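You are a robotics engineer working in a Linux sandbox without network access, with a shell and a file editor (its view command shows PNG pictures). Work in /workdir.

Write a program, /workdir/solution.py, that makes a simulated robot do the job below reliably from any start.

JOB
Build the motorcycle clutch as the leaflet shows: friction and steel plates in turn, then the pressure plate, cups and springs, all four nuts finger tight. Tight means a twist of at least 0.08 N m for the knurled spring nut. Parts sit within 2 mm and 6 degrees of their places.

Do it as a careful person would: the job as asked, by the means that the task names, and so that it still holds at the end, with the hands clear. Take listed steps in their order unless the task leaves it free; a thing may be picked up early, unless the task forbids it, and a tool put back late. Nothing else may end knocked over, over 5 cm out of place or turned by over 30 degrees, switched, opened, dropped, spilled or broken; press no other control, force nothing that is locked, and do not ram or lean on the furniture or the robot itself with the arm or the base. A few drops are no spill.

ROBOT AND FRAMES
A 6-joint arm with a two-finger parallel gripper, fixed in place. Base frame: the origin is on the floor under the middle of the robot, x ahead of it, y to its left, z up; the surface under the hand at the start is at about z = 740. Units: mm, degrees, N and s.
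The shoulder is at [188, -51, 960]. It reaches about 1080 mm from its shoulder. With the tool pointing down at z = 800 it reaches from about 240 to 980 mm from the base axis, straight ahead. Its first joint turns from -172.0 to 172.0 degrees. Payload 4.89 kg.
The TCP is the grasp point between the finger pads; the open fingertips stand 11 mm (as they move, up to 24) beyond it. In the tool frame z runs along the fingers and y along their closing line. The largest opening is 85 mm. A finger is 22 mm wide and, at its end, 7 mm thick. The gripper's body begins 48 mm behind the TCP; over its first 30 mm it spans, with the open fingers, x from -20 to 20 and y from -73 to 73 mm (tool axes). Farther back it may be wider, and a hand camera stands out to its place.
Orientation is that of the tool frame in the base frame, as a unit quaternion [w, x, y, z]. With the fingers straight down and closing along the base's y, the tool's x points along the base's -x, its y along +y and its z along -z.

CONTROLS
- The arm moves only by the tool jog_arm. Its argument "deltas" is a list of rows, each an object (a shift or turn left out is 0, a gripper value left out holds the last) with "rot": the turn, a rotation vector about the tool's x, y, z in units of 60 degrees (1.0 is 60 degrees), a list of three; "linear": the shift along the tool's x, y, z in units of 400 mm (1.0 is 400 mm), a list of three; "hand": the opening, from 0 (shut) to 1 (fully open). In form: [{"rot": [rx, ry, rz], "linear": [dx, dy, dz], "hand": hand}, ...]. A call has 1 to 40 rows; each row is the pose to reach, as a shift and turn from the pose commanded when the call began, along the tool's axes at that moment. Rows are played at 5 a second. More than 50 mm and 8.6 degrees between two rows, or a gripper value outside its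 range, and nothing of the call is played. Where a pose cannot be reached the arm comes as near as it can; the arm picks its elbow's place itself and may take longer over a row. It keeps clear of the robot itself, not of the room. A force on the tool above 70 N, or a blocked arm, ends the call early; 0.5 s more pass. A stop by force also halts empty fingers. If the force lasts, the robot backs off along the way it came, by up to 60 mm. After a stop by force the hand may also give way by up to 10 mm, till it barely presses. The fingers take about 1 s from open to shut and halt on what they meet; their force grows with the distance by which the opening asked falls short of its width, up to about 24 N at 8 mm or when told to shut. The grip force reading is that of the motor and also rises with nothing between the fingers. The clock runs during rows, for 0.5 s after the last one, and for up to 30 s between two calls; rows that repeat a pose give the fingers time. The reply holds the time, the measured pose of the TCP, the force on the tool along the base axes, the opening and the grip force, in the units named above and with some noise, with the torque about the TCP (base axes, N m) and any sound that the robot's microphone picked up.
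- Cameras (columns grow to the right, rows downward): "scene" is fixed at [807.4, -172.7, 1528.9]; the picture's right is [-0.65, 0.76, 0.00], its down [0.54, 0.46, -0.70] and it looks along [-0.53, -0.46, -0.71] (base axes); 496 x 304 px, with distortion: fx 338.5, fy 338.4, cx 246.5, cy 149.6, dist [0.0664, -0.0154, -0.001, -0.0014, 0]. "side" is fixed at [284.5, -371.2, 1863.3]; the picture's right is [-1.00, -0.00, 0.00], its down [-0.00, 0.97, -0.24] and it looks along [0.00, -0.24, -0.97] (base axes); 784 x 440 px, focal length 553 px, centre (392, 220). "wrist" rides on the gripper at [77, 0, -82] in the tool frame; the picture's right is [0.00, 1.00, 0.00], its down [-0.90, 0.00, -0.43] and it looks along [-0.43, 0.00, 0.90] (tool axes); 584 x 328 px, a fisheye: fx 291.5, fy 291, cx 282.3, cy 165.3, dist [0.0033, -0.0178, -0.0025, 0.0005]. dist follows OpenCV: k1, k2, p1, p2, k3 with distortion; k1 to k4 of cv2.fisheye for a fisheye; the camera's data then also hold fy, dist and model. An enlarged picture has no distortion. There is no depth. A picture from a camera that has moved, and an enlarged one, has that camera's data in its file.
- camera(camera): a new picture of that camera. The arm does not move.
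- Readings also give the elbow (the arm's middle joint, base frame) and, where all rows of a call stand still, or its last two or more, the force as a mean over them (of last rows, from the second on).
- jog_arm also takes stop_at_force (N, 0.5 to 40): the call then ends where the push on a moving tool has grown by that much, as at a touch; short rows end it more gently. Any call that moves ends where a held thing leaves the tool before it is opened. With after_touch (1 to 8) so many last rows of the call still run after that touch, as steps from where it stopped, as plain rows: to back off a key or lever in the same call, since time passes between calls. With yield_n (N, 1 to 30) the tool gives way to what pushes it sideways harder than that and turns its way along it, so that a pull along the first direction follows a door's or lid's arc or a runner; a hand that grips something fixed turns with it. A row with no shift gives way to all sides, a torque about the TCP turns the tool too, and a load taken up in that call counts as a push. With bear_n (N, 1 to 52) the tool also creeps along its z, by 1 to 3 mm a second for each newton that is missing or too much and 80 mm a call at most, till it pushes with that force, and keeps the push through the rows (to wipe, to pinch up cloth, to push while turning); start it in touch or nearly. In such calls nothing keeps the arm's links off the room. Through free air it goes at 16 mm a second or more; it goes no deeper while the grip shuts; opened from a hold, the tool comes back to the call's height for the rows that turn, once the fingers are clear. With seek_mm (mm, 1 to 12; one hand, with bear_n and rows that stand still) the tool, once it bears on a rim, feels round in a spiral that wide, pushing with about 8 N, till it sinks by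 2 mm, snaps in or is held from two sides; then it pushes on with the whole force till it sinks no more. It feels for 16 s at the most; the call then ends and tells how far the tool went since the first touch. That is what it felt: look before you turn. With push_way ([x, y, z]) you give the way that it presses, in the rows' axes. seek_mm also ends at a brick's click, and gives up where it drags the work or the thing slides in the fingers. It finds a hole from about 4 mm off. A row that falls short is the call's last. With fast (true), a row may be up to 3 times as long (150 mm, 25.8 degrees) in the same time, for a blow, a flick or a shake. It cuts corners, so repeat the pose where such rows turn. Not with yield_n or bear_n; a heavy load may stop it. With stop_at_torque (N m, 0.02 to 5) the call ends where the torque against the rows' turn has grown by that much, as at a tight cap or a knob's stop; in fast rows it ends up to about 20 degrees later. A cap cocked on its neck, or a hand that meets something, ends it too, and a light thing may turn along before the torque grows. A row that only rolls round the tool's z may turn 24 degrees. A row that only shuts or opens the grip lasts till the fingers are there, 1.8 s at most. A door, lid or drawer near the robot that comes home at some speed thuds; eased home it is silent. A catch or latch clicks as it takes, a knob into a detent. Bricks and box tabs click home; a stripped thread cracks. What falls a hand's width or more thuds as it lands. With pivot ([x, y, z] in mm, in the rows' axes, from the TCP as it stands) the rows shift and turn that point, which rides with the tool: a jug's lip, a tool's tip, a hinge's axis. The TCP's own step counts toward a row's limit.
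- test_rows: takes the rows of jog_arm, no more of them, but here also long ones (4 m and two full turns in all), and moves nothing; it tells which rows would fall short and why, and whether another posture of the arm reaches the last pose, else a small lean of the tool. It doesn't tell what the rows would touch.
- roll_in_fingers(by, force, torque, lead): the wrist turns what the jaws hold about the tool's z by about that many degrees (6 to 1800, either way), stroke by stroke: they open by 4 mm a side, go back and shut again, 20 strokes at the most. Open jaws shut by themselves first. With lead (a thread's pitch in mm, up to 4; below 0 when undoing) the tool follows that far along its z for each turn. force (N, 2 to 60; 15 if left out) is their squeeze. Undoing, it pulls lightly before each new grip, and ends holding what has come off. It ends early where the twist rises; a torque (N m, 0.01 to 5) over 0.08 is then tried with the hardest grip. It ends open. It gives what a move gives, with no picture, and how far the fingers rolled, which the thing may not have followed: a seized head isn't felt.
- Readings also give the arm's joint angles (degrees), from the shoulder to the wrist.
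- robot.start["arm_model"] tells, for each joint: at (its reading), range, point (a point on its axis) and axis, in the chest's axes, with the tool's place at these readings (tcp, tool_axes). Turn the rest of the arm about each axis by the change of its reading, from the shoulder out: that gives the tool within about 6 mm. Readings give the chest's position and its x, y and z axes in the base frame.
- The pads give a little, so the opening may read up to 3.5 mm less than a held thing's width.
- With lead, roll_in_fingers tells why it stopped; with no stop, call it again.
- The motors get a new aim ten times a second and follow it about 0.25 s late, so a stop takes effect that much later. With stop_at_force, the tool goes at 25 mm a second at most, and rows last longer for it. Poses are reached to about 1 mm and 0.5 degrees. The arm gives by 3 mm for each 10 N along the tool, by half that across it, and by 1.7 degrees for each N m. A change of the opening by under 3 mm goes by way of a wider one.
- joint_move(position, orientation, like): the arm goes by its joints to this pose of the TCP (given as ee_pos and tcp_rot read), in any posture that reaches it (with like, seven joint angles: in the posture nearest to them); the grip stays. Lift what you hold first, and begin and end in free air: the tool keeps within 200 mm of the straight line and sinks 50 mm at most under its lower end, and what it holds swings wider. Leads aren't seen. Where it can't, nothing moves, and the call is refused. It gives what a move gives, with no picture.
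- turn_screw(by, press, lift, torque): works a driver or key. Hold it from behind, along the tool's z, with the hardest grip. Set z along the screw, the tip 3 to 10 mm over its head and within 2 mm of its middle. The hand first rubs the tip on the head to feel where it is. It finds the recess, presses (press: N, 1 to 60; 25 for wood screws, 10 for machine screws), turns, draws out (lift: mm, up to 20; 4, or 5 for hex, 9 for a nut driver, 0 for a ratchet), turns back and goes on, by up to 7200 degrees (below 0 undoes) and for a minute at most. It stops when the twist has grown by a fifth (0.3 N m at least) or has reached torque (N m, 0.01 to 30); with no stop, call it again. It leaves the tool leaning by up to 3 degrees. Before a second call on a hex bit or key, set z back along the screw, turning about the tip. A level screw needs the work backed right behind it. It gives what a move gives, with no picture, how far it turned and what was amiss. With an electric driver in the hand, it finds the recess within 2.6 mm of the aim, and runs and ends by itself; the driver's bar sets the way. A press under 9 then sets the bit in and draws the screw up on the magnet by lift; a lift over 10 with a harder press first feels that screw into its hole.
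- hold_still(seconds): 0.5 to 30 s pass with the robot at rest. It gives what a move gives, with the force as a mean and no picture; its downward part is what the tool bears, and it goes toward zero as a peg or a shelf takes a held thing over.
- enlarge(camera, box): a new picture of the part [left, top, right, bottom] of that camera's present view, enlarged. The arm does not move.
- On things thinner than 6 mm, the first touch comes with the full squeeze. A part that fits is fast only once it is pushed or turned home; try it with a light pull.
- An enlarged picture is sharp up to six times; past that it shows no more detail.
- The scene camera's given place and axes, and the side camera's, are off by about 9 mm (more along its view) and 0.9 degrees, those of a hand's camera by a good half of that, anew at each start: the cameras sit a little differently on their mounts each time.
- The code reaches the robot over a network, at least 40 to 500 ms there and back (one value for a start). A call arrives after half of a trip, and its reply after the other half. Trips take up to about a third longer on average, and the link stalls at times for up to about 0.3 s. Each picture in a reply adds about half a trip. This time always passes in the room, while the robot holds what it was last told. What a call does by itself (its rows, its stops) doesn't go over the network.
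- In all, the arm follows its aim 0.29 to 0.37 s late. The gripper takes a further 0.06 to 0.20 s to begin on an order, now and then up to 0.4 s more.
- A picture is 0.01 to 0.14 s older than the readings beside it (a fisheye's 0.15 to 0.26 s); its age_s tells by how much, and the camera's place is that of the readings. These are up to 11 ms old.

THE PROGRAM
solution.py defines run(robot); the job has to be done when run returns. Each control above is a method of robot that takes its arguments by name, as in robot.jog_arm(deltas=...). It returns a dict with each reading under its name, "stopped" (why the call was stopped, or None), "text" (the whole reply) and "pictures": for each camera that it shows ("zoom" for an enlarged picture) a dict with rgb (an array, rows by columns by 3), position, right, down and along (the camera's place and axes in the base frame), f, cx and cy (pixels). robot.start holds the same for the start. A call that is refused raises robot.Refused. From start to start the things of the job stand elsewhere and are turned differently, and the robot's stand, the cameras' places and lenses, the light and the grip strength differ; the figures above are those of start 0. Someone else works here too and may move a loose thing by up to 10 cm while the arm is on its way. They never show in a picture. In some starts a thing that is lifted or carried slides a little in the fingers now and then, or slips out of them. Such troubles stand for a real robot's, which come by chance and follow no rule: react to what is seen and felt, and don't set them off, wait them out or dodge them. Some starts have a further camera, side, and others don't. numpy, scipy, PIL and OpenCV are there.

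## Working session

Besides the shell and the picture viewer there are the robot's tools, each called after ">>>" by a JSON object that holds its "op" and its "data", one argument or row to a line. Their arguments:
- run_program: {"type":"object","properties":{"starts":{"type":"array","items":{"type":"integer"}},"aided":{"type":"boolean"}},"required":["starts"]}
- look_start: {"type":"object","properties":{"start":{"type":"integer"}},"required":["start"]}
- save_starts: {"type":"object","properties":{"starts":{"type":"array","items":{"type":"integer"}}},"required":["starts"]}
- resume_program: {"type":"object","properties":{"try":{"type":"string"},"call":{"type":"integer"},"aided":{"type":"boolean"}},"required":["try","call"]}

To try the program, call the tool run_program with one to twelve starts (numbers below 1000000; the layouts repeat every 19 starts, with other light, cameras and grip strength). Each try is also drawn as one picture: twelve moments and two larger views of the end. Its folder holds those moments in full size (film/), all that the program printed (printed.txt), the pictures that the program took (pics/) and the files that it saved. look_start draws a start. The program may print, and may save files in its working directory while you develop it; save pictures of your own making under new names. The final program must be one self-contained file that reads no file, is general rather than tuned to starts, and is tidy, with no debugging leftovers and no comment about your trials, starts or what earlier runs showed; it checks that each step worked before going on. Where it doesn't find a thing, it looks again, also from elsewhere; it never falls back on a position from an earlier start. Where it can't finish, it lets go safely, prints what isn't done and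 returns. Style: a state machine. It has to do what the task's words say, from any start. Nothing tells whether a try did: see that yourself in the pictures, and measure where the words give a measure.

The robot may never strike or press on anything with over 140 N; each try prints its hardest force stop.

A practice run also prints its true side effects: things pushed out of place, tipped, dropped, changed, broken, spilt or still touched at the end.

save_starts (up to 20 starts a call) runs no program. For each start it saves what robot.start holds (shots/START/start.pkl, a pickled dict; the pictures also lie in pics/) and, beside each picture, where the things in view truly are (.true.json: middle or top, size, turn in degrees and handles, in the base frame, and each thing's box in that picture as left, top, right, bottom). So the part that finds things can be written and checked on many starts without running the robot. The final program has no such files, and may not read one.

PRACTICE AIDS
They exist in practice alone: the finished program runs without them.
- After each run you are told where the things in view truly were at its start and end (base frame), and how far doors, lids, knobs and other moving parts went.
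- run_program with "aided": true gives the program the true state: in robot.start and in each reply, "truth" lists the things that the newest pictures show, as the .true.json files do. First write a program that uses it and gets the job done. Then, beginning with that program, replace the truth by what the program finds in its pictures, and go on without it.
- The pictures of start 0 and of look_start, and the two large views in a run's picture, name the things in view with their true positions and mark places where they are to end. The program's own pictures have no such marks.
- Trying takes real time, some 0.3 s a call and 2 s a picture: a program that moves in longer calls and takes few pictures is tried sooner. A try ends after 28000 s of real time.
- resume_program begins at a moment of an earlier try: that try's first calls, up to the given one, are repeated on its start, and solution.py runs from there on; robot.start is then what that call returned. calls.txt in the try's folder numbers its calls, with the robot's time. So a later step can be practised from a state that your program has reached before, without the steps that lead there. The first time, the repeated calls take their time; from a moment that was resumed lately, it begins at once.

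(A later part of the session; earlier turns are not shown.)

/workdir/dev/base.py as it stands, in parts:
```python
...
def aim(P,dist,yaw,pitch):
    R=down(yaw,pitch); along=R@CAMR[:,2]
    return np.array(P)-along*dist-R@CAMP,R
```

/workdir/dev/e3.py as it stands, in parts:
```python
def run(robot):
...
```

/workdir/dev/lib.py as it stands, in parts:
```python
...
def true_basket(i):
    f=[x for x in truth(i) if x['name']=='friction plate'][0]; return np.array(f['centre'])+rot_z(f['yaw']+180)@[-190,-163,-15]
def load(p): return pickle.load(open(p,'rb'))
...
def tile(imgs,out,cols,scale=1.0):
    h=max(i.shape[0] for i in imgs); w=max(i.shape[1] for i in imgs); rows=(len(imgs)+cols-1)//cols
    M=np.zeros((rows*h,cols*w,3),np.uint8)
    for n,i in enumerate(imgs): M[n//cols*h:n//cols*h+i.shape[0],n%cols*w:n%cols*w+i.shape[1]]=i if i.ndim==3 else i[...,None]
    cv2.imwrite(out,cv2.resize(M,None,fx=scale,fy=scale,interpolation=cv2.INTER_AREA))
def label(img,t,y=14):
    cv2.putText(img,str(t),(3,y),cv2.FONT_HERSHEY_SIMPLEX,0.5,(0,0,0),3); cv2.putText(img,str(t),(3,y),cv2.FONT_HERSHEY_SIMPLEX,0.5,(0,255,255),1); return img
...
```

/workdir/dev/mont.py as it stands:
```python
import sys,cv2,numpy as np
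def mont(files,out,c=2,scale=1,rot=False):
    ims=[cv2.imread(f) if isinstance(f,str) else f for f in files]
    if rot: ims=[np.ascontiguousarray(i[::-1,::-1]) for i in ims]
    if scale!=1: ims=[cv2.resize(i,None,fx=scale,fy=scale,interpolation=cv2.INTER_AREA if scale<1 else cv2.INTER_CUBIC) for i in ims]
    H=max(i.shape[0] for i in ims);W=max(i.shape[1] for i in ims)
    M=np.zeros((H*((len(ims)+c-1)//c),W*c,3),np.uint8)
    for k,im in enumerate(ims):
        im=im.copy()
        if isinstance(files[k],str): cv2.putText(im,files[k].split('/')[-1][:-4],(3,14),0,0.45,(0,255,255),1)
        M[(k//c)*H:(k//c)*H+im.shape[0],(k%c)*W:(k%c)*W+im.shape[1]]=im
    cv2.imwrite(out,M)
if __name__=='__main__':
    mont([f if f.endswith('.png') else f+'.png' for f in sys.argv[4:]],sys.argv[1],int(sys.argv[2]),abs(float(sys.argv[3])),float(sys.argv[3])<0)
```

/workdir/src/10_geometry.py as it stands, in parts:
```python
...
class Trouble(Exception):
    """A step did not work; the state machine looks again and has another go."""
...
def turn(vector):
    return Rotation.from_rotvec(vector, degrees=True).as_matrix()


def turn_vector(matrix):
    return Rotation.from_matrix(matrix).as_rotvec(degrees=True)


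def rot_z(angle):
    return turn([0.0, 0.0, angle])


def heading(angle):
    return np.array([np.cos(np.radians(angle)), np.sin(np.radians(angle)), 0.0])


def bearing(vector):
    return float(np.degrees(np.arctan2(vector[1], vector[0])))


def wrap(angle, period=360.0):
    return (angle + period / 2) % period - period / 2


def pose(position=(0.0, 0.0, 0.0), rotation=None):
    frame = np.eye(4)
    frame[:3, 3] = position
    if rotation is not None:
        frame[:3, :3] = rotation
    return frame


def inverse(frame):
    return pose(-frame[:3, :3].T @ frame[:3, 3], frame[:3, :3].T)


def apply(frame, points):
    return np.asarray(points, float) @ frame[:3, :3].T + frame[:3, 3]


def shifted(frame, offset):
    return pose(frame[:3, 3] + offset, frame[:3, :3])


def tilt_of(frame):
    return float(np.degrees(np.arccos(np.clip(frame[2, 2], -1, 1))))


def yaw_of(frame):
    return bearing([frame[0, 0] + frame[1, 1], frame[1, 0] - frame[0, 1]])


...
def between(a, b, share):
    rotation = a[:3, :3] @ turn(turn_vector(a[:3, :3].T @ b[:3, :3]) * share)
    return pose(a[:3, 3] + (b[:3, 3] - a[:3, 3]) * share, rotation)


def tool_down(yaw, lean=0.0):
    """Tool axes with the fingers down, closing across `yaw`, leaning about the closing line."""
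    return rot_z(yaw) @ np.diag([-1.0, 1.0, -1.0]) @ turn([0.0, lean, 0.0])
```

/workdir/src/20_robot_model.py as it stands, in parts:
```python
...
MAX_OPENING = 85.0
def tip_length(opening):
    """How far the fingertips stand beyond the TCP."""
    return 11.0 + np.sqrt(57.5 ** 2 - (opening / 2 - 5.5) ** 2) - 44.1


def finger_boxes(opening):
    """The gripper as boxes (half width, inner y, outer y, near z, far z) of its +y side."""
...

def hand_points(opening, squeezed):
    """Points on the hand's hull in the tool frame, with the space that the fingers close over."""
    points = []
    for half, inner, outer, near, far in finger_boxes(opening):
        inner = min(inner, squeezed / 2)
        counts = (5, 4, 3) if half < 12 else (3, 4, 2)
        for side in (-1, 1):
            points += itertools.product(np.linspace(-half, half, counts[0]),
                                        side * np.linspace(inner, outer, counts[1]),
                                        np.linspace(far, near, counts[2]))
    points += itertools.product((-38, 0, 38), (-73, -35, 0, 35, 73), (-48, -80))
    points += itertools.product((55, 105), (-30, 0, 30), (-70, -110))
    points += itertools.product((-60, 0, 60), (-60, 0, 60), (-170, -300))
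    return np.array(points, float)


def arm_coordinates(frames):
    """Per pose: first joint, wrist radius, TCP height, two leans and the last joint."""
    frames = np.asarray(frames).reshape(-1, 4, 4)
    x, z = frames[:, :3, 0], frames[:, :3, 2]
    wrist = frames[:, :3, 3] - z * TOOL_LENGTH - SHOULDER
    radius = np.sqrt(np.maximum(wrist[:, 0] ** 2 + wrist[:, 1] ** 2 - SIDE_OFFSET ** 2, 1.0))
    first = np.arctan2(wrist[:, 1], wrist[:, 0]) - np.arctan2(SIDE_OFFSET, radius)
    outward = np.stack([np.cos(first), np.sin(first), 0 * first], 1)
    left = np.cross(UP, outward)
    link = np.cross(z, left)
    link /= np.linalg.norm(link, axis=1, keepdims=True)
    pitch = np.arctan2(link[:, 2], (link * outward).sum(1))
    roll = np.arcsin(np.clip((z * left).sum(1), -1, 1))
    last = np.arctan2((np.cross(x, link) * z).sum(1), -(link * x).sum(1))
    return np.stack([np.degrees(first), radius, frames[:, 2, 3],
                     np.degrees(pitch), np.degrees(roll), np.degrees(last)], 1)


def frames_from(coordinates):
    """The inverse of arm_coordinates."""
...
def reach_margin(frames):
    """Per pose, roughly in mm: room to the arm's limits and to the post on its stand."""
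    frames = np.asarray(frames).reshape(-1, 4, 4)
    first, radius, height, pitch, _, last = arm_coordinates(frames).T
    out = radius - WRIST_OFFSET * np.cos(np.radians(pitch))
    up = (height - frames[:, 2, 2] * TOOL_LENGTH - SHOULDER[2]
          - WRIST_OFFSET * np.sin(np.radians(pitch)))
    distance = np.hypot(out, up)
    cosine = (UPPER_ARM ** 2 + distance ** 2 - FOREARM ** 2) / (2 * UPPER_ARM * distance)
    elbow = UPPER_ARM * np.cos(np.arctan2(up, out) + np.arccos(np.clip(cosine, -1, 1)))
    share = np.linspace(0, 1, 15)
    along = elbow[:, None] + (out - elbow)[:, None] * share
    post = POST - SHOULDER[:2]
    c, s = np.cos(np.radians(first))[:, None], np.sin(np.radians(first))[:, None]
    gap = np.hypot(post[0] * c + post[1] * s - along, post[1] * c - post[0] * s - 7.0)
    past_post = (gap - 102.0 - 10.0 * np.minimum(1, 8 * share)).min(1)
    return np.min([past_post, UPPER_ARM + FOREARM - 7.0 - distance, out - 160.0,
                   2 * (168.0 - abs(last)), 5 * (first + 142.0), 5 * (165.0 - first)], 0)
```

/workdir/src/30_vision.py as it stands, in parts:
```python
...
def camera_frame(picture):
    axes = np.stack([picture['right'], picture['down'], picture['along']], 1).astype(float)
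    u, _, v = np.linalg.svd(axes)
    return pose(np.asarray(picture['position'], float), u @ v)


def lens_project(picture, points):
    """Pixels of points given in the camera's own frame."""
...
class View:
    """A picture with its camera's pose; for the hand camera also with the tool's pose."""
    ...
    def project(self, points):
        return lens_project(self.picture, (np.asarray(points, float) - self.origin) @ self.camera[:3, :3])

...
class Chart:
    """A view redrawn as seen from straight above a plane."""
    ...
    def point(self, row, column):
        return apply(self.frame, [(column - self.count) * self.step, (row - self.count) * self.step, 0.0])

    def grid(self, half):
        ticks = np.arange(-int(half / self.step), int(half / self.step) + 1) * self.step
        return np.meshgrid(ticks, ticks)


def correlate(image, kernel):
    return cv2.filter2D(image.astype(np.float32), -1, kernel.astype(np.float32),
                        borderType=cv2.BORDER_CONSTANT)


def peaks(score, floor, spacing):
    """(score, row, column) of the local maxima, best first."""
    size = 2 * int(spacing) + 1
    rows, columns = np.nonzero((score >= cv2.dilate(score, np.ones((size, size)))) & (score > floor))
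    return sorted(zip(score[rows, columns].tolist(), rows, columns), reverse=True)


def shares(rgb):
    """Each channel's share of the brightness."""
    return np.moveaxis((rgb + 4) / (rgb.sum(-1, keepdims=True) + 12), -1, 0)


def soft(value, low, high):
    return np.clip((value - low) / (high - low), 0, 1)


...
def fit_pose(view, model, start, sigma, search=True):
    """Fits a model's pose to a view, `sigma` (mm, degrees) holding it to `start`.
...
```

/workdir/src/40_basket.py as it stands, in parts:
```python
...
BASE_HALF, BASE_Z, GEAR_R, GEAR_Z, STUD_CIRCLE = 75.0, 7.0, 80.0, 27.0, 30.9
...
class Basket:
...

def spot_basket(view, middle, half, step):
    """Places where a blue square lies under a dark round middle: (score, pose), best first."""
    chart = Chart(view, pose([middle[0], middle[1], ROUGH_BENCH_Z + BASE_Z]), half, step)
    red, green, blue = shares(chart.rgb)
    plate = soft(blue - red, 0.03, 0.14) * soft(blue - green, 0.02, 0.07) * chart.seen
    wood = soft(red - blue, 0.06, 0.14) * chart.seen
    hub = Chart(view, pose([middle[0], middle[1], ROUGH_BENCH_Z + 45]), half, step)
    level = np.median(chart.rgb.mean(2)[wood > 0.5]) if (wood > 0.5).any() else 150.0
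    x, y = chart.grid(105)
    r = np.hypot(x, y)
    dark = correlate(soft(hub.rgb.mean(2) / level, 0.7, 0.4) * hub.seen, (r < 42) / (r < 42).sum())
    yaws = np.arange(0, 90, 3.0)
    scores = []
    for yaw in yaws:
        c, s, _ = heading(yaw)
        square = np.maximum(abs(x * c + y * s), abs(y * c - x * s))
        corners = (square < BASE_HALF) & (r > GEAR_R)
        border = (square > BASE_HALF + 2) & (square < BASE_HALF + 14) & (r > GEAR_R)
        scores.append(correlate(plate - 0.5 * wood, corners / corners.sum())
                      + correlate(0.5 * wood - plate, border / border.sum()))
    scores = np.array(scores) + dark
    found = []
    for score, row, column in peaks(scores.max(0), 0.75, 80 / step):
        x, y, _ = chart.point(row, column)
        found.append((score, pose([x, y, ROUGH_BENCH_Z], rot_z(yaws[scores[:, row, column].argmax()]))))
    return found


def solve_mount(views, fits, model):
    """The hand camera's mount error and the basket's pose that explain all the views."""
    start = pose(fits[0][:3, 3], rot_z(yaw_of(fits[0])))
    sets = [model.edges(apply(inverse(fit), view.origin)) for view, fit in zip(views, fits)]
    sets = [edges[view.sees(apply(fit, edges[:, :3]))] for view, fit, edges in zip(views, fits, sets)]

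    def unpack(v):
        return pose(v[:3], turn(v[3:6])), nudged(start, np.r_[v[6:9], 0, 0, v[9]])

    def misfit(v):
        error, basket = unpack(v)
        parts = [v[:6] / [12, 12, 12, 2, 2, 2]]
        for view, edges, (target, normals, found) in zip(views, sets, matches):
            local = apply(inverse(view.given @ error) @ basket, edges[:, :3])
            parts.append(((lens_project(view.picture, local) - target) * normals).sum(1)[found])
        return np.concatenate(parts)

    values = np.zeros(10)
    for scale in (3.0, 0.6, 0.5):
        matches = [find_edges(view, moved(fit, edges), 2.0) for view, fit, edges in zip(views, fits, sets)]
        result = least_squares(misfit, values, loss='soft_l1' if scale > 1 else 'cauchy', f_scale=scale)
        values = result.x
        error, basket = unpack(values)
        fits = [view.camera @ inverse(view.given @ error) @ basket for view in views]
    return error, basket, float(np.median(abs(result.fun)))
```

View /workdir/v/a.png

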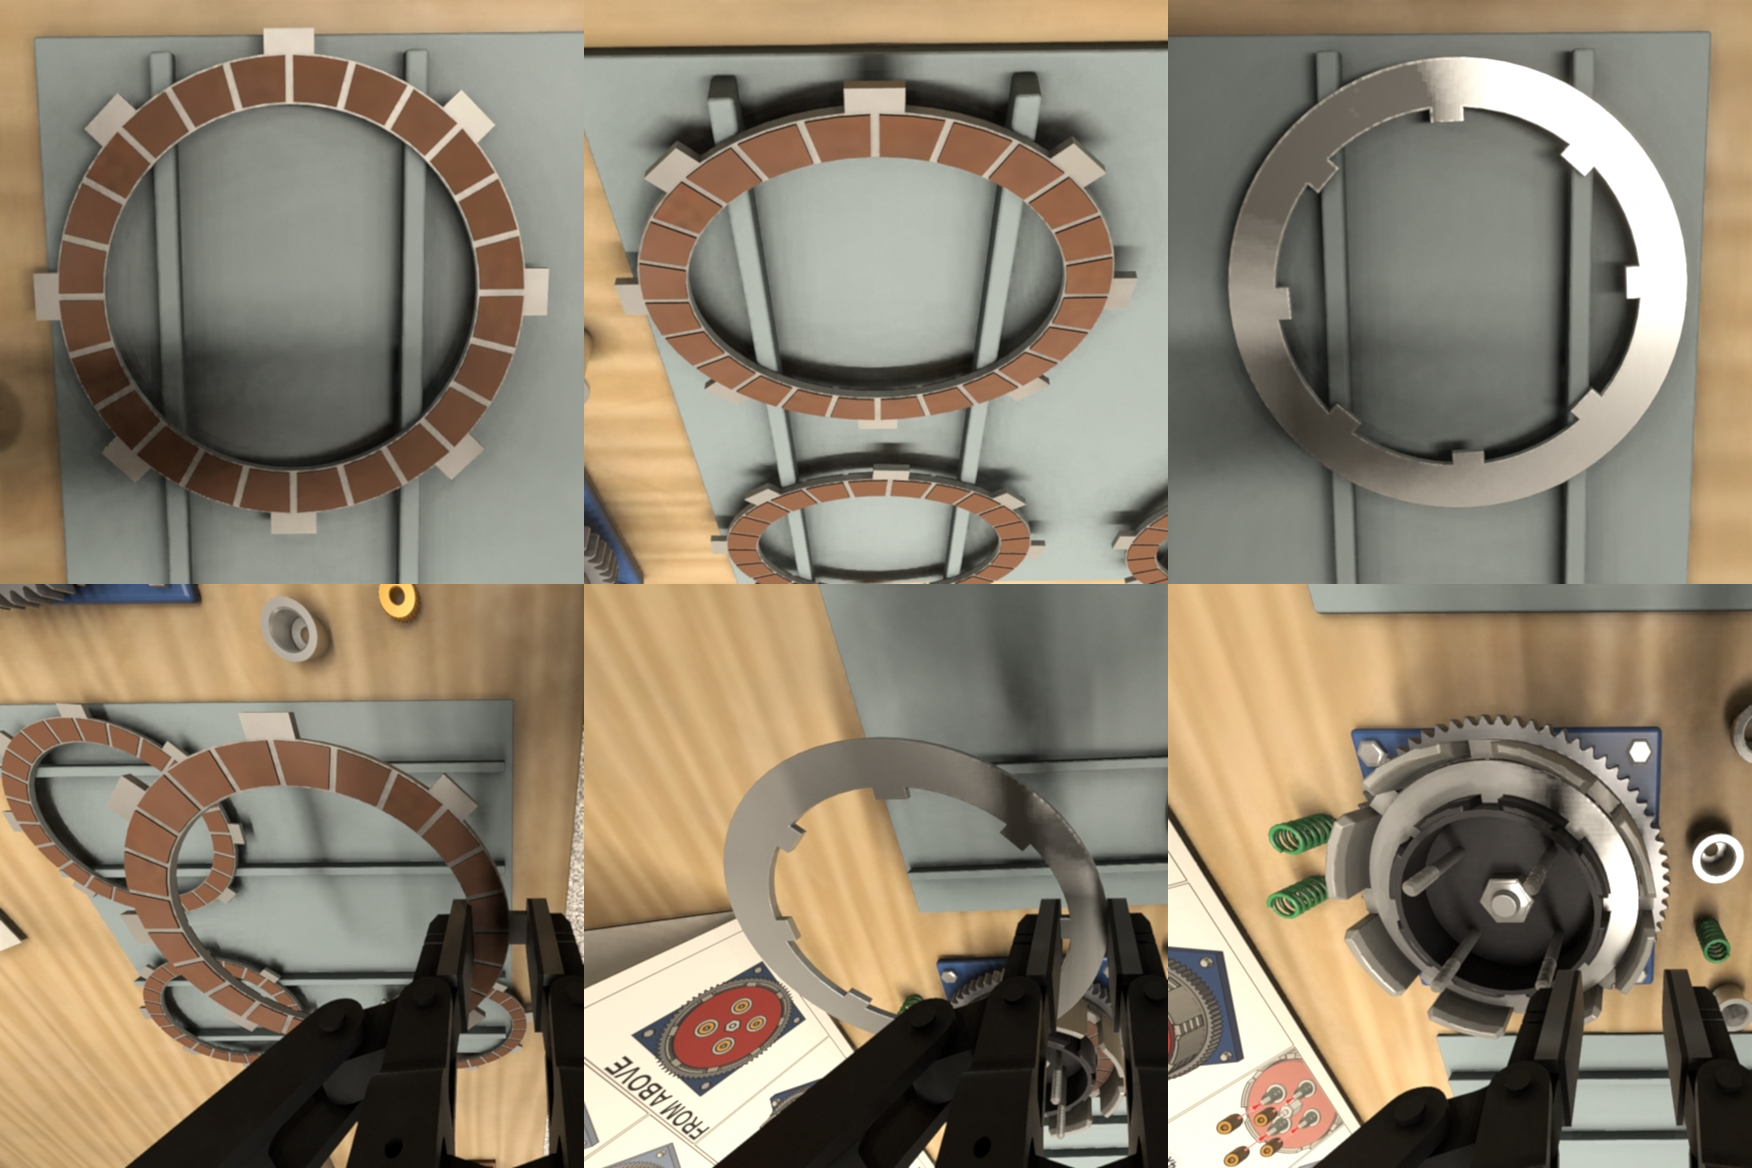

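```bash
cd /workdir && python3 - <<'EOF'
s=open('src/20_robot_model.py').read()
a=s.index('def hand_points'); b=s.index('def arm_coordinates')
s=s[:a]+'''def hand_boxes(opening, squeezed):
    """The same for the whole hand, with the room that the fingers close over, as (low, high)."""
    reach = tip_length(squeezed) - tip_length(opening)
    boxes = [[(-half, min(inner, squeezed / 2), near), (half, outer, far + reach)]
             for half, inner, outer, near, far in finger_boxes(opening)]
    return np.array(boxes + [[(-38, -73, -80), (38, 73, -48)], [(50, -30, -115), (105, 30, -65)],
                             [(-65, -65, -310), (65, 65, -80)]], float)


def box_corners(boxes):
    """The corners of the boxes and of their mirror images in y."""
    corners = np.array([corner for box in boxes for corner in itertools.product(*box.T)])
    return np.vstack([corners, corners * [1, -1, 1]])


'''+s[b:]
s=s.replace("2 * (168.0 - abs(last)), 5 * (first + 142.0), 5 * (165.0 - first)], 0)","2 * (168.0 - abs(last)), 5 * (first + 142.0), 5 * (165.0 - first)], 0)")
open('src/20_robot_model.py','w').write(s)
EOF
cat > src/70_arm.py <<'EOF'


# ---------------------------------------------------------------- the arm

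ROW_MM, ROW_DEGREES, ROWS_PER_CALL = 42.0, 8.0, 40
LOOK_ABOVE_AXIS = 11.0


def steps_between(a, b, row_mm=ROW_MM):
    """How many rows the way from a to b takes."""
    return max(np.linalg.norm(b[:3, 3] - a[:3, 3]) / row_mm,
               np.linalg.norm(turn_vector(a[:3, :3].T @ b[:3, :3])) / ROW_DEGREES)


def straight(a, b, row_mm=ROW_MM):
    count = max(1, int(np.ceil(steps_between(a, b, row_mm))))
    return [between(a, b, k / count) for k in range(1, count + 1)]


def travel_cost(a, b):
    """Roughly the rows needed between poses given as arm coordinates."""
    return np.linalg.norm((a - b) / [3.0, ROW_MM, ROW_MM, ROW_DEGREES, ROW_DEGREES, ROW_DEGREES], axis=-1)


def through(stations):
    """Poses, one for each row, on straight lines through the given arm coordinates."""
    legs = [np.linspace(a, b, 2 + int(4 * travel_cost(a, b)))[1:] for a, b in zip(stations, stations[1:])]
    frames = frames_from(np.vstack([stations[0]] + legs))
    shift = np.linalg.norm(np.diff(frames[:, :3, 3], axis=0), axis=1)
    cosine = (np.einsum('nij,nij->n', frames[:-1, :3, :3], frames[1:, :3, :3]) - 1) / 2
    turned = np.degrees(np.arccos(np.clip(cosine, -1, 1)))
    rows = np.r_[0, np.cumsum(np.maximum(shift / ROW_MM, turned / ROW_DEGREES))]
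    ends = np.cumsum([0] + [len(leg) for leg in legs])
    marks = np.concatenate([np.linspace(rows[a], rows[b], 1 + int(np.ceil(rows[b] - rows[a] - 1e-3)))[1:]
                            for a, b in zip(ends, ends[1:])])
    coordinates = np.vstack([stations[0]] + legs)
    return frames_from(np.stack([np.interp(np.r_[0, marks], rows, column) for column in coordinates.T], 1))


def plan_route(start, goal, room):
    """Rows from start to goal within the arm's reach; `room` tells each pose's room to spare."""
    a, b = arm_coordinates([start, goal])
    random = np.random.default_rng(0)
    vias = [(a + b) / 2] + [a + (b - a) * share + [0, out, 0, pitch, 0, 0] for share, out, pitch in
                            random.uniform([0, -100, -35], [1, 280, 10], (60, 3))]
    plans = []
    for via, rise in itertools.product(vias, (None, 0, 30, 70, 120, 190)):
        if rise is None:
            stations = np.array([a, via, b])
        else:
            stations = np.array([a, a, via, b, b])
            stations[1:4, 2] = np.maximum(stations[1:4, 2], min(a[2], b[2]) + rise)
        plans.append((travel_cost(stations[1:], stations[:-1]).sum(), stations))
    least_reach = min(0.0, reach_margin([start, goal]).min() - 1.5)
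    least_room = min(0.0, room(np.array([start, goal])).min() - 1.5)
    for _, stations in sorted(plans, key=lambda plan: plan[0]):
        frames = through(stations)
        if reach_margin(frames).min() >= least_reach and room(frames).min() >= least_room:
            return list(frames[1:]) or [goal]
    return None


class Arm:
    """The robot's controls in terms of poses in the base frame."""

    def __init__(self, robot):
        self.robot = robot
        self._read(robot.start)
        self.aim, self.opening = self.tool, min(self.width, MAX_OPENING)
        self.lens = robot.start['pictures']['wrist']
        self.mounts = [inverse(self.tool) @ camera_frame(self.lens)]
        self.mount_error = np.eye(4)

    def _read(self, reply):
        w, x, y, z = reply['tcp_rot']
        self.tool = pose(reply['ee_pos'], Rotation.from_quat([x, y, z, w]).as_matrix())
        self.width = reply['grip_width']
        self.force = np.array(reply['contact_force'], float)
        self.reply = reply

    @property
    def mount(self):
        """The hand camera's given pose in the tool frame."""
        mounts = np.array(self.mounts)
        return pose(np.median(mounts[:, :3, 3], 0), Rotation.from_matrix(mounts[:, :3, :3]).mean().as_matrix())

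    def _call(self, control, **arguments):
        try:
            self._read(control(**arguments))
        except self.robot.Refused as refusal:
            self._read(self.robot.hold_still(seconds=0.5))
            self.aim = self.tool
            raise Trouble(f'the robot refused a move: {refusal}')

    def play(self, frames, opening=None, **options):
        """Plays the poses as rows; False if something ended them early."""
        self.opening = self.opening if opening is None else float(np.clip(opening, 0, MAX_OPENING))
        frames = list(frames)
        while frames:
            rows, back = [], inverse(self.aim)
            for frame in frames[:ROWS_PER_CALL]:
                step = back @ frame
                rotation = turn_vector(step[:3, :3])
                if np.linalg.norm(rotation) > 165:
                    break
                rows.append({'linear': (step[:3, 3] / 400).tolist(), 'rot': (rotation / 60).tolist(),
                             'hand': self.opening / MAX_OPENING})
            self._call(self.robot.jog_arm, deltas=rows, **options)
            self.aim, frames = frames[len(rows) - 1], frames[len(rows):]
            if self.reply['stopped'] or 'out of reach' in self.reply['text']:
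                self.aim = self.tool
                return False
        return True

    def move(self, goal, opening=None, rest=0, row_mm=ROW_MM, **options):
        return self.play(straight(self.aim, goal, row_mm) + [goal] * rest, opening, **options)

    def settle(self, goal, tolerance=0.35, attempts=4):
        """Corrects what is left between the measured pose and the goal."""
        for _ in range(attempts):
            error = goal[:3, 3] - self.tool[:3, 3]
            twist = goal[:3, :3] @ self.tool[:3, :3].T
            if np.hypot(*error[:2]) < tolerance and abs(error[2]) < 1.0 and np.linalg.norm(turn_vector(twist)) < 0.4:
                return
            self.move(pose(self.aim[:3, 3] + error, twist @ self.aim[:3, :3]), rest=1)

    def set_fingers(self, opening):
        self.play([self.aim] * 3, opening)

    def picture(self, point, radius):
        """An enlarged hand-camera view of the ball of that radius round a point."""
        local = apply(inverse(self.tool @ self.mount @ self.mount_error), point)
        height, width = self.lens['rgb'].shape[:2]
        half = np.clip(self.lens['f'] * np.arctan2(radius, np.linalg.norm(local)), 30, height / 2)
        middle = np.clip(lens_project(self.lens, local), half, [width - half, height - half])
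        box = [int(round(value)) for value in (*(middle - half), *(middle + half))]
        picture = self.robot.enlarge(camera='wrist', box=box)['pictures']['zoom']
        self.mounts = self.mounts[-14:] + [inverse(self.tool) @ camera_frame(picture)]
        return View(picture, self.mount_error, camera_frame(picture) @ inverse(self.mount), self.width)

    def viewpoints(self, point, distance, rotations):
        """Tool poses with these axes from which the hand camera sees the point clear of the fingers."""
        camera = self.mount @ self.mount_error
        seen_at = apply(camera, distance * turn([LOOK_ABOVE_AXIS, 0, 0])[:, 2])
        return np.array([pose(point - rotation @ seen_at, rotation) for rotation in rotations])
EOF
cat > dev/rec.py <<'EOF'


# ---- development recorder (not part of the final program)
import pickle as _pickle, time as _time
_LOG = []
_picture = Arm.picture
def _rec_picture(self, point, radius):
    v = _picture(self, point, radius)
    p = dict(v.picture); p['rgb'] = cv2.imencode('.png', np.asarray(p['rgb']))[1]
    with open('views.pkl', 'ab') as f:
        _pickle.dump(dict(picture=p, error=self.mount_error, tool=v.tool, opening=v.opening, point=np.array(point), radius=radius,
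                          tag=_TAG[0], t=self.reply['time_s'], n=len(_LOG), truth=_TRUTH[0]), f)
    v.n = len(_LOG); _LOG.append(1)
    return v
Arm.picture = _rec_picture
_TAG = ['']; _TRUTH = [None]
def desc(f): return '(%.1f %.1f %.1f y%.1f t%.1f)' % (*f[:3, 3], yaw_of(f), tilt_of(f))
np.set_printoptions(precision=2, suppress=True, linewidth=220)
EOF
cat >> dev/lib.py <<'EOF'
def views_of(run):
    out=[]
    with open(glob.glob(f'/workdir/runs/{run}*/views.pkl')[0] if not run.startswith('/') else run+'/views.pkl','rb') as f:
        while True:
            try: out.append(pickle.load(f))
            except EOFError: return out
def mkview(d,error=None):
    p=dict(d['picture']); p['rgb']=cv2.imdecode(p['rgb'],1)
    return View(p,d['error'] if error is None else error,d['tool'],d['opening'])
def bgr(v): return np.ascontiguousarray(v.picture['rgb'][:,:,::-1])
EOF
cd dev && cat > t7.py <<'EOF'
from lib import *
import time
ims=[]
for i in range(19):
    s=load(f'/workdir/shots/{i}/start.pkl'); v=View(s['pictures']['scene'])
    b=true_basket(i); p=v.project(b+[0,0,20]).astype(int)
    im=cv2.getRectSubPix(bgr(v),(100,100),(float(p[0]),float(p[1])))
    ims.append(label(cv2.resize(im,None,fx=3,fy=3,interpolation=cv2.INTER_CUBIC),i))
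tile(ims,'/workdir/v/a.png',5)
EOF
python3 t7.py
```

```text
(no output)
```

View /workdir/v/a.png

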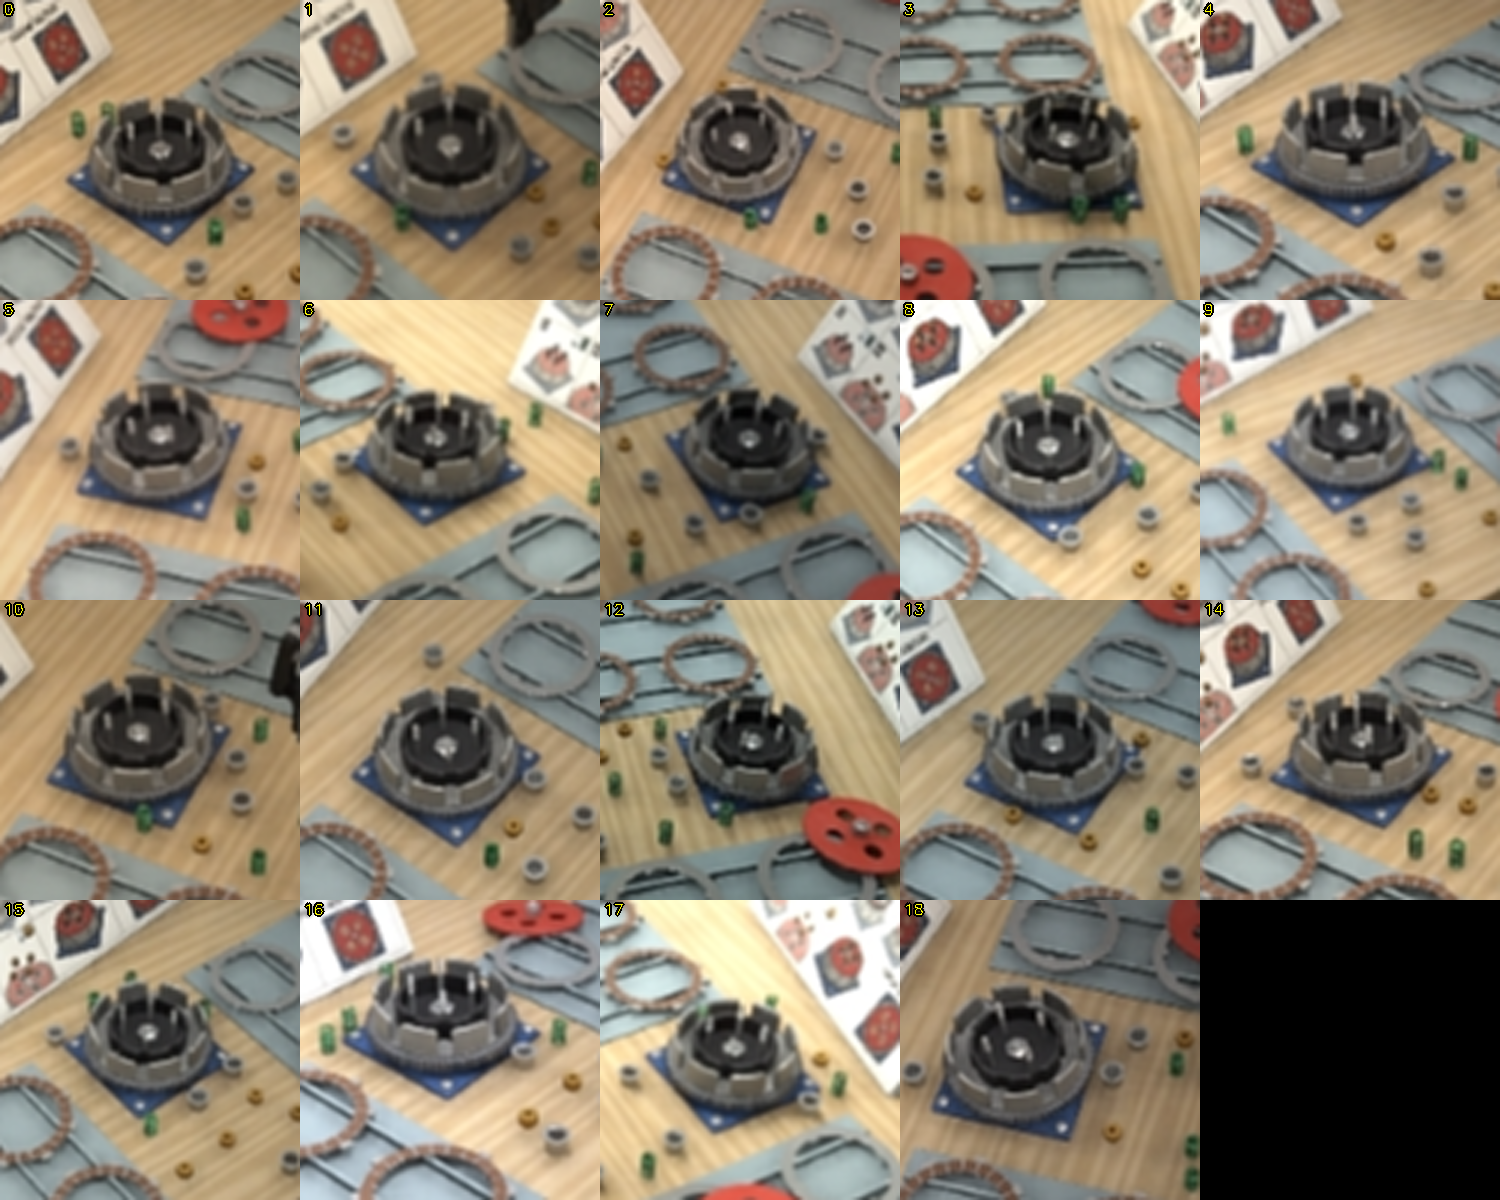

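```bash
cd /workdir && python3 - <<'EOF'
s=open('src/40_basket.py').read()
a=s.index('def spot_basket'); b=s.index('def solve_mount')
s=s[:a]+'''def spot_basket(view, middle, half, step):
    """Places where a dark hub stands on a blue square amid wood: (score, pose), best first."""
    chart = Chart(view, pose([middle[0], middle[1], ROUGH_BENCH_Z + BASE_Z]), half, step)
    hub = Chart(view, pose([middle[0], middle[1], ROUGH_BENCH_Z + 45]), half, step)
    red, green, blue = shares(chart.rgb)
    light = chart.rgb.mean(2)
    x, y = chart.grid(150)
    r = np.hypot(x, y)

    def mean_over(image, zone):
        return correlate(image * chart.seen, zone) / np.maximum(correlate(chart.seen, zone), 0.3 * zone.sum())

    level = mean_over(light, (r > 110) & (r < 150)) + 1
    wood = soft(red - blue, 0.04, 0.1)
    plate = soft(blue - red, 0.0, 0.12) * soft(blue - green, 0.0, 0.06) * soft(light / level, 0.9, 0.7)
    dark = soft(mean_over(hub.rgb.mean(2), (r > 18) & (r < 42)) / level, 0.75, 0.35)
    evidence = dark * mean_over(plate, (r > 75) & (r < 103)) * mean_over(wood, (r > 105) & (r < 140)) * hub.seen
    found = []
    for _, row, column in peaks(np.maximum(evidence, 0), 0.004, 80 / step)[:5]:
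        near = (np.hypot(chart.x - chart.x[row, column], chart.y - chart.y[row, column]) < 20) * dark
        best = (0.0, None)
        for yaw in np.arange(0, 90, 3.0):
            c, s, _ = heading(yaw)
            square = np.maximum(abs(x * c + y * s), abs(y * c - x * s))
            corners = (square < BASE_HALF) & (r > GEAR_R)
            border = (square > BASE_HALF + 2) & (square < BASE_HALF + 14) & (r > GEAR_R)
            window = np.s_[max(row - len(x), 0):row + len(x), max(column - len(x), 0):column + len(x)]
            score = near[window] * correlate((plate - 0.2 * wood)[window] * chart.seen[window],
                                             corners / corners.sum() - border / border.sum())
            at = np.unravel_index(score.argmax(), score.shape)
            if score[at] > best[0]:
                place = apply(chart.frame, [chart.x[window][at], chart.y[window][at], -BASE_Z])
                best = (score[at] * np.sqrt(evidence[row, column]), score[at], pose(place, rot_z(yaw)))[1:]
        if best[1] is not None:
            found.append((best[0] * np.sqrt(evidence[row, column]), best[1]))
    return sorted(found, key=lambda entry: -entry[0])


'''+s[b:]
s=s.replace("best = (score[at] * np.sqrt(evidence[row, column]), score[at], pose(place, rot_z(yaw)))[1:]","best = (score[at], pose(place, rot_z(yaw)))")
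open('src/40_basket.py','w').write(s)
EOF
cd dev; cat > t1.py <<'EOF'
from lib import *
import time
for i in range(19):
    s=pickle.load(open(f'/workdir/shots/{i}/start.pkl','rb')); t=time.time()
    for cam in ('scene','side'):
        r=spot_basket(View(s['pictures'][cam]),[60,0],1100,5.0)
        print(i,[(round(float(a),3),(b[:2,3]-true_basket(i)[:2]).round(0).tolist(),round(yaw_of(b))) for a,b in r[:2]],round(time.time()-t,1),end=' ')
    print()
EOF
python3 t1.py
```

```text
0 [(0.11, [10.0, 20.0], 0)] 0.8 0 [(0.039, [-5.0, -5.0], 0)] 1.4 
1 [(0.077, [5.0, 5.0], 0)] 0.5 1 [(0.003, [35.0, 310.0], 60), (0.002, [775.0, 135.0], 0)] 1.3 
2 [(0.064, [0.0, -15.0], 0)] 0.7 2 [(0.027, [10.0, 5.0], 0)] 1.4 
3 [(0.081, [0.0, -20.0], 0), (0.005, [65.0, 730.0], 57)] 0.7 3 [(0.028, [5.0, -10.0], 0), (0.013, [275.0, 640.0], 9)] 1.4 
4 [(0.174, [0.0, 5.0], 0)] 0.5 4 [(0.025, [5.0, -5.0], 0), (0.005, [805.0, 140.0], 0)] 1.1 
5 [(0.112, [-10.0, 10.0], 0), (0.001, [-605.0, 980.0], 57)] 0.9 5 [(0.038, [10.0, -10.0], 0), (0.022, [310.0, 700.0], 24)] 1.9 
6 [(0.108, [10.0, 15.0], 0)] 0.5 6 [] 0.9 
7 [(0.097, [1.0, 8.0], 48), (0.011, [381.0, 1088.0], 48)] 0.7 7 [(0.041, [1.0, -2.0], 48)] 1.4 
8 [(0.116, [10.0, 0.0], 0)] 0.7 8 [(0.063, [5.0, 0.0], 0), (0.016, [390.0, 700.0], 0)] 1.8 
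9 [(0.125, [-5.0, -15.0], 0)] 0.6 9 [(0.019, [5.0, -10.0], 0), (0.003, [790.0, 145.0], 0)] 1.3 
10 [(0.09, [-5.0, -15.0], 0)] 0.8 10 [(0.011, [345.0, 585.0], 9), (0.006, [-165.0, 855.0], 21)] 1.7 
11 [(0.138, [10.0, 0.0], 0)] 0.6 11 [(0.107, [10.0, -15.0], 0), (0.009, [600.0, 685.0], 51)] 1.8 
12 [(0.104, [5.0, -10.0], 81)] 0.6 12 [(0.024, [0.0, 5.0], 0)] 1.3 
13 [(0.122, [2.0, 8.0], 45)] 1.2 13 [(0.067, [17.0, -7.0], 48), (0.008, [-218.0, -27.0], 36)] 2.1 
14 [(0.13, [0.0, 10.0], 0)] 0.6 14 [(0.055, [0.0, 0.0], 0), (0.007, [5.0, 395.0], 0)] 1.6 
15 [(0.128, [-5.0, -10.0], 0)] 0.6 15 [] 1.0 
16 [(0.154, [35.0, -25.0], 0)] 0.6 16 [(0.066, [15.0, 0.0], 0), (0.003, [-130.0, 660.0], 0)] 1.5 
17 [(0.105, [0.0, 25.0], 0)] 0.6 17 [(0.097, [-15.0, -10.0], 0), (0.006, [-265.0, 1020.0], 33)] 1.5 
18 [(0.161, [20.0, -30.0], 0), (0.002, [-525.0, 665.0], 51)] 1.1 18 [(0.003, [25.0, 215.0], 75)] 2.4 
```

```bash
cd /workdir && cat > dev/e4.py <<'EOF'


def run(robot):
    arm = Arm(robot)
    B = Basket()
    score, guess = spot_basket(View(robot.start['pictures']['scene']), [60, 0], 1100, 5.0)[0]
    def facing(f):
        return pose(f[:3, 3], rot_z(bearing(f[:3, 3]) + 90 + wrap(yaw_of(f) - bearing(f[:3, 3]) - 90, 90)))
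    bench = [facing(guess)]
    corners = box_corners(hand_boxes(85, 0))
    def room(frames):
        pts = np.einsum('nij,kj->nki', (inverse(bench[0]) @ frames)[:, :3], np.c_[corners, np.ones(len(corners))])
        x, y, z = pts[..., 0], pts[..., 1], pts[..., 2]
        ceiling = np.clip(100 - 0.5 * (np.hypot(x, y) - 120), 55, 100)
        leaflet = np.max([(y + 115) * 0.87 + z * 0.5, abs(x) - 420, z - 280], 0) - 10
        return np.minimum(z - ceiling, leaflet).min(1)
    def look(point, distance, rotations, extra=0, radius=1e4):
        frames = arm.viewpoints(point, distance, rotations)
        cost = travel_cost(arm_coordinates(frames), arm_coordinates(arm.aim)) + extra
        ok = (reach_margin(frames) > 3) & (room(frames) > 0)
        for k in np.argsort(cost):
            if not ok[k]: continue
            route = plan_route(arm.aim, frames[k], room)
            if route is None: print('no route'); continue
            if not arm.play(route + [frames[k]] * 2, 85): print('STOP', arm.reply['text']); return None
            return arm.picture(point, radius)
        print('no view', point)
    neutral = bearing(guess[:3, 3]) - 15
    _TAG[0] = 'first'
    v = look(guess[:3, 3] + [0, 0, 40], 360, [tool_down(neutral + y, l) for y in (0, -30, 30) for l in (0, 10)])
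    score, guess = spot_basket(v, guess[:3, 3], 200, 3.0)[0]
    f, s = fit_pose(v, B, guess, [6, 6, 8, 0.8, 0.8, 3]); print('first', round(score, 3), desc(guess), desc(f), round(s, 2))
    bench[0] = facing(f)
    views, fits = [v], [f]
    _TAG[0] = 'cal'
    for yaw, lean, roll, dist in [(-80, 5, 15, 250), (-30, -22, 0, 230), (0, 25, -22, 230), (40, 10, 22, 230), (90, 0, -10, 250)]:
        v = look(f[:3, 3] + [0, 0, 45], dist, [tool_down(neutral + yaw * k, lean * m) @ turn([roll * m, 0, 0]) for k in (1, 0.7) for m in (1, 0.6, 0.2)], np.array([0, 10, 20, 5, 15, 25]) * 3, 100)
        if v is None: continue
        g, s = fit_pose(v, B, f, [6, 6, 6, 0.8, 0.8, 1.5]); print('cal', desc(g), round(s, 2), arm_coordinates(arm.tool)[0].round(0), arm.reply['time_s'])
        if s > 0.6: views.append(v); fits.append(g)
    e, b, r = solve_mount(views, fits, B); print('mount', e[:3, 3], turn_vector(e[:3, :3]), desc(b), r)
    arm.mount_error = e; bench[0] = facing(b)
    _pickle.dump((e, bench[0]), open('cal.pkl', 'wb'))
    _TAG[0] = 'survey'
    rots = [(y, l, r) for y in (-90, -120, -60) for l in (-10, 2, 14, 26) for r in (-30, -15, 0, 15, 30)]
    for x, y in [(0, -30), (320, -10), (320, 190), (0, 190), (-300, 190), (-300, -10)]:
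        R = [tool_down(yaw_of(bench[0]) + a, l) @ turn([r, 0, 0]) for a, l, r in rots]
        extra = np.array([abs(a + 90) / 3 + ((l - 14) ** 2 + r * r) / 40 for a, l, r in rots])
        v = look(apply(bench[0], [x, y, 0]), 400, R, extra)
        print('survey', x, y, arm_coordinates(arm.tool)[0].round(0), arm.reply['time_s'])
    _TAG[0] = 'close'
    rots = [(y, l) for y in range(-180, 180, 30) for l in (2, 14, 26)]
    for x, y in [(-190, 163), (0, 150), (190, 163), (0, -110)]:
        v = look(apply(bench[0], [x, y, 10]), 230, [tool_down(a, l) for a, l in rots], np.array([(l - 14) ** 2 / 30 for a, l in rots]))
    goal = pose(apply(bench[0], [0, 0, 140]), tool_down(neutral))
    arm.play(plan_route(arm.aim, goal, room) + [goal] * 2)
    for k in range(3):
        out = []
        for _ in range(5):
            out.append((arm.tool[:3, 3] - goal[:3, 3]).round(1).tolist())
            arm.settle(goal, 0.25, 1)
        print('settle', out)
        goal = shifted(goal, [7.3, -4.1, 3]); arm.move(goal, rest=2)
    print('end', arm.reply['time_s'])
EOF
cat src/{10,20,30,40,70}*.py dev/rec.py dev/e4.py > solution.py
```

```text
(no output)
```

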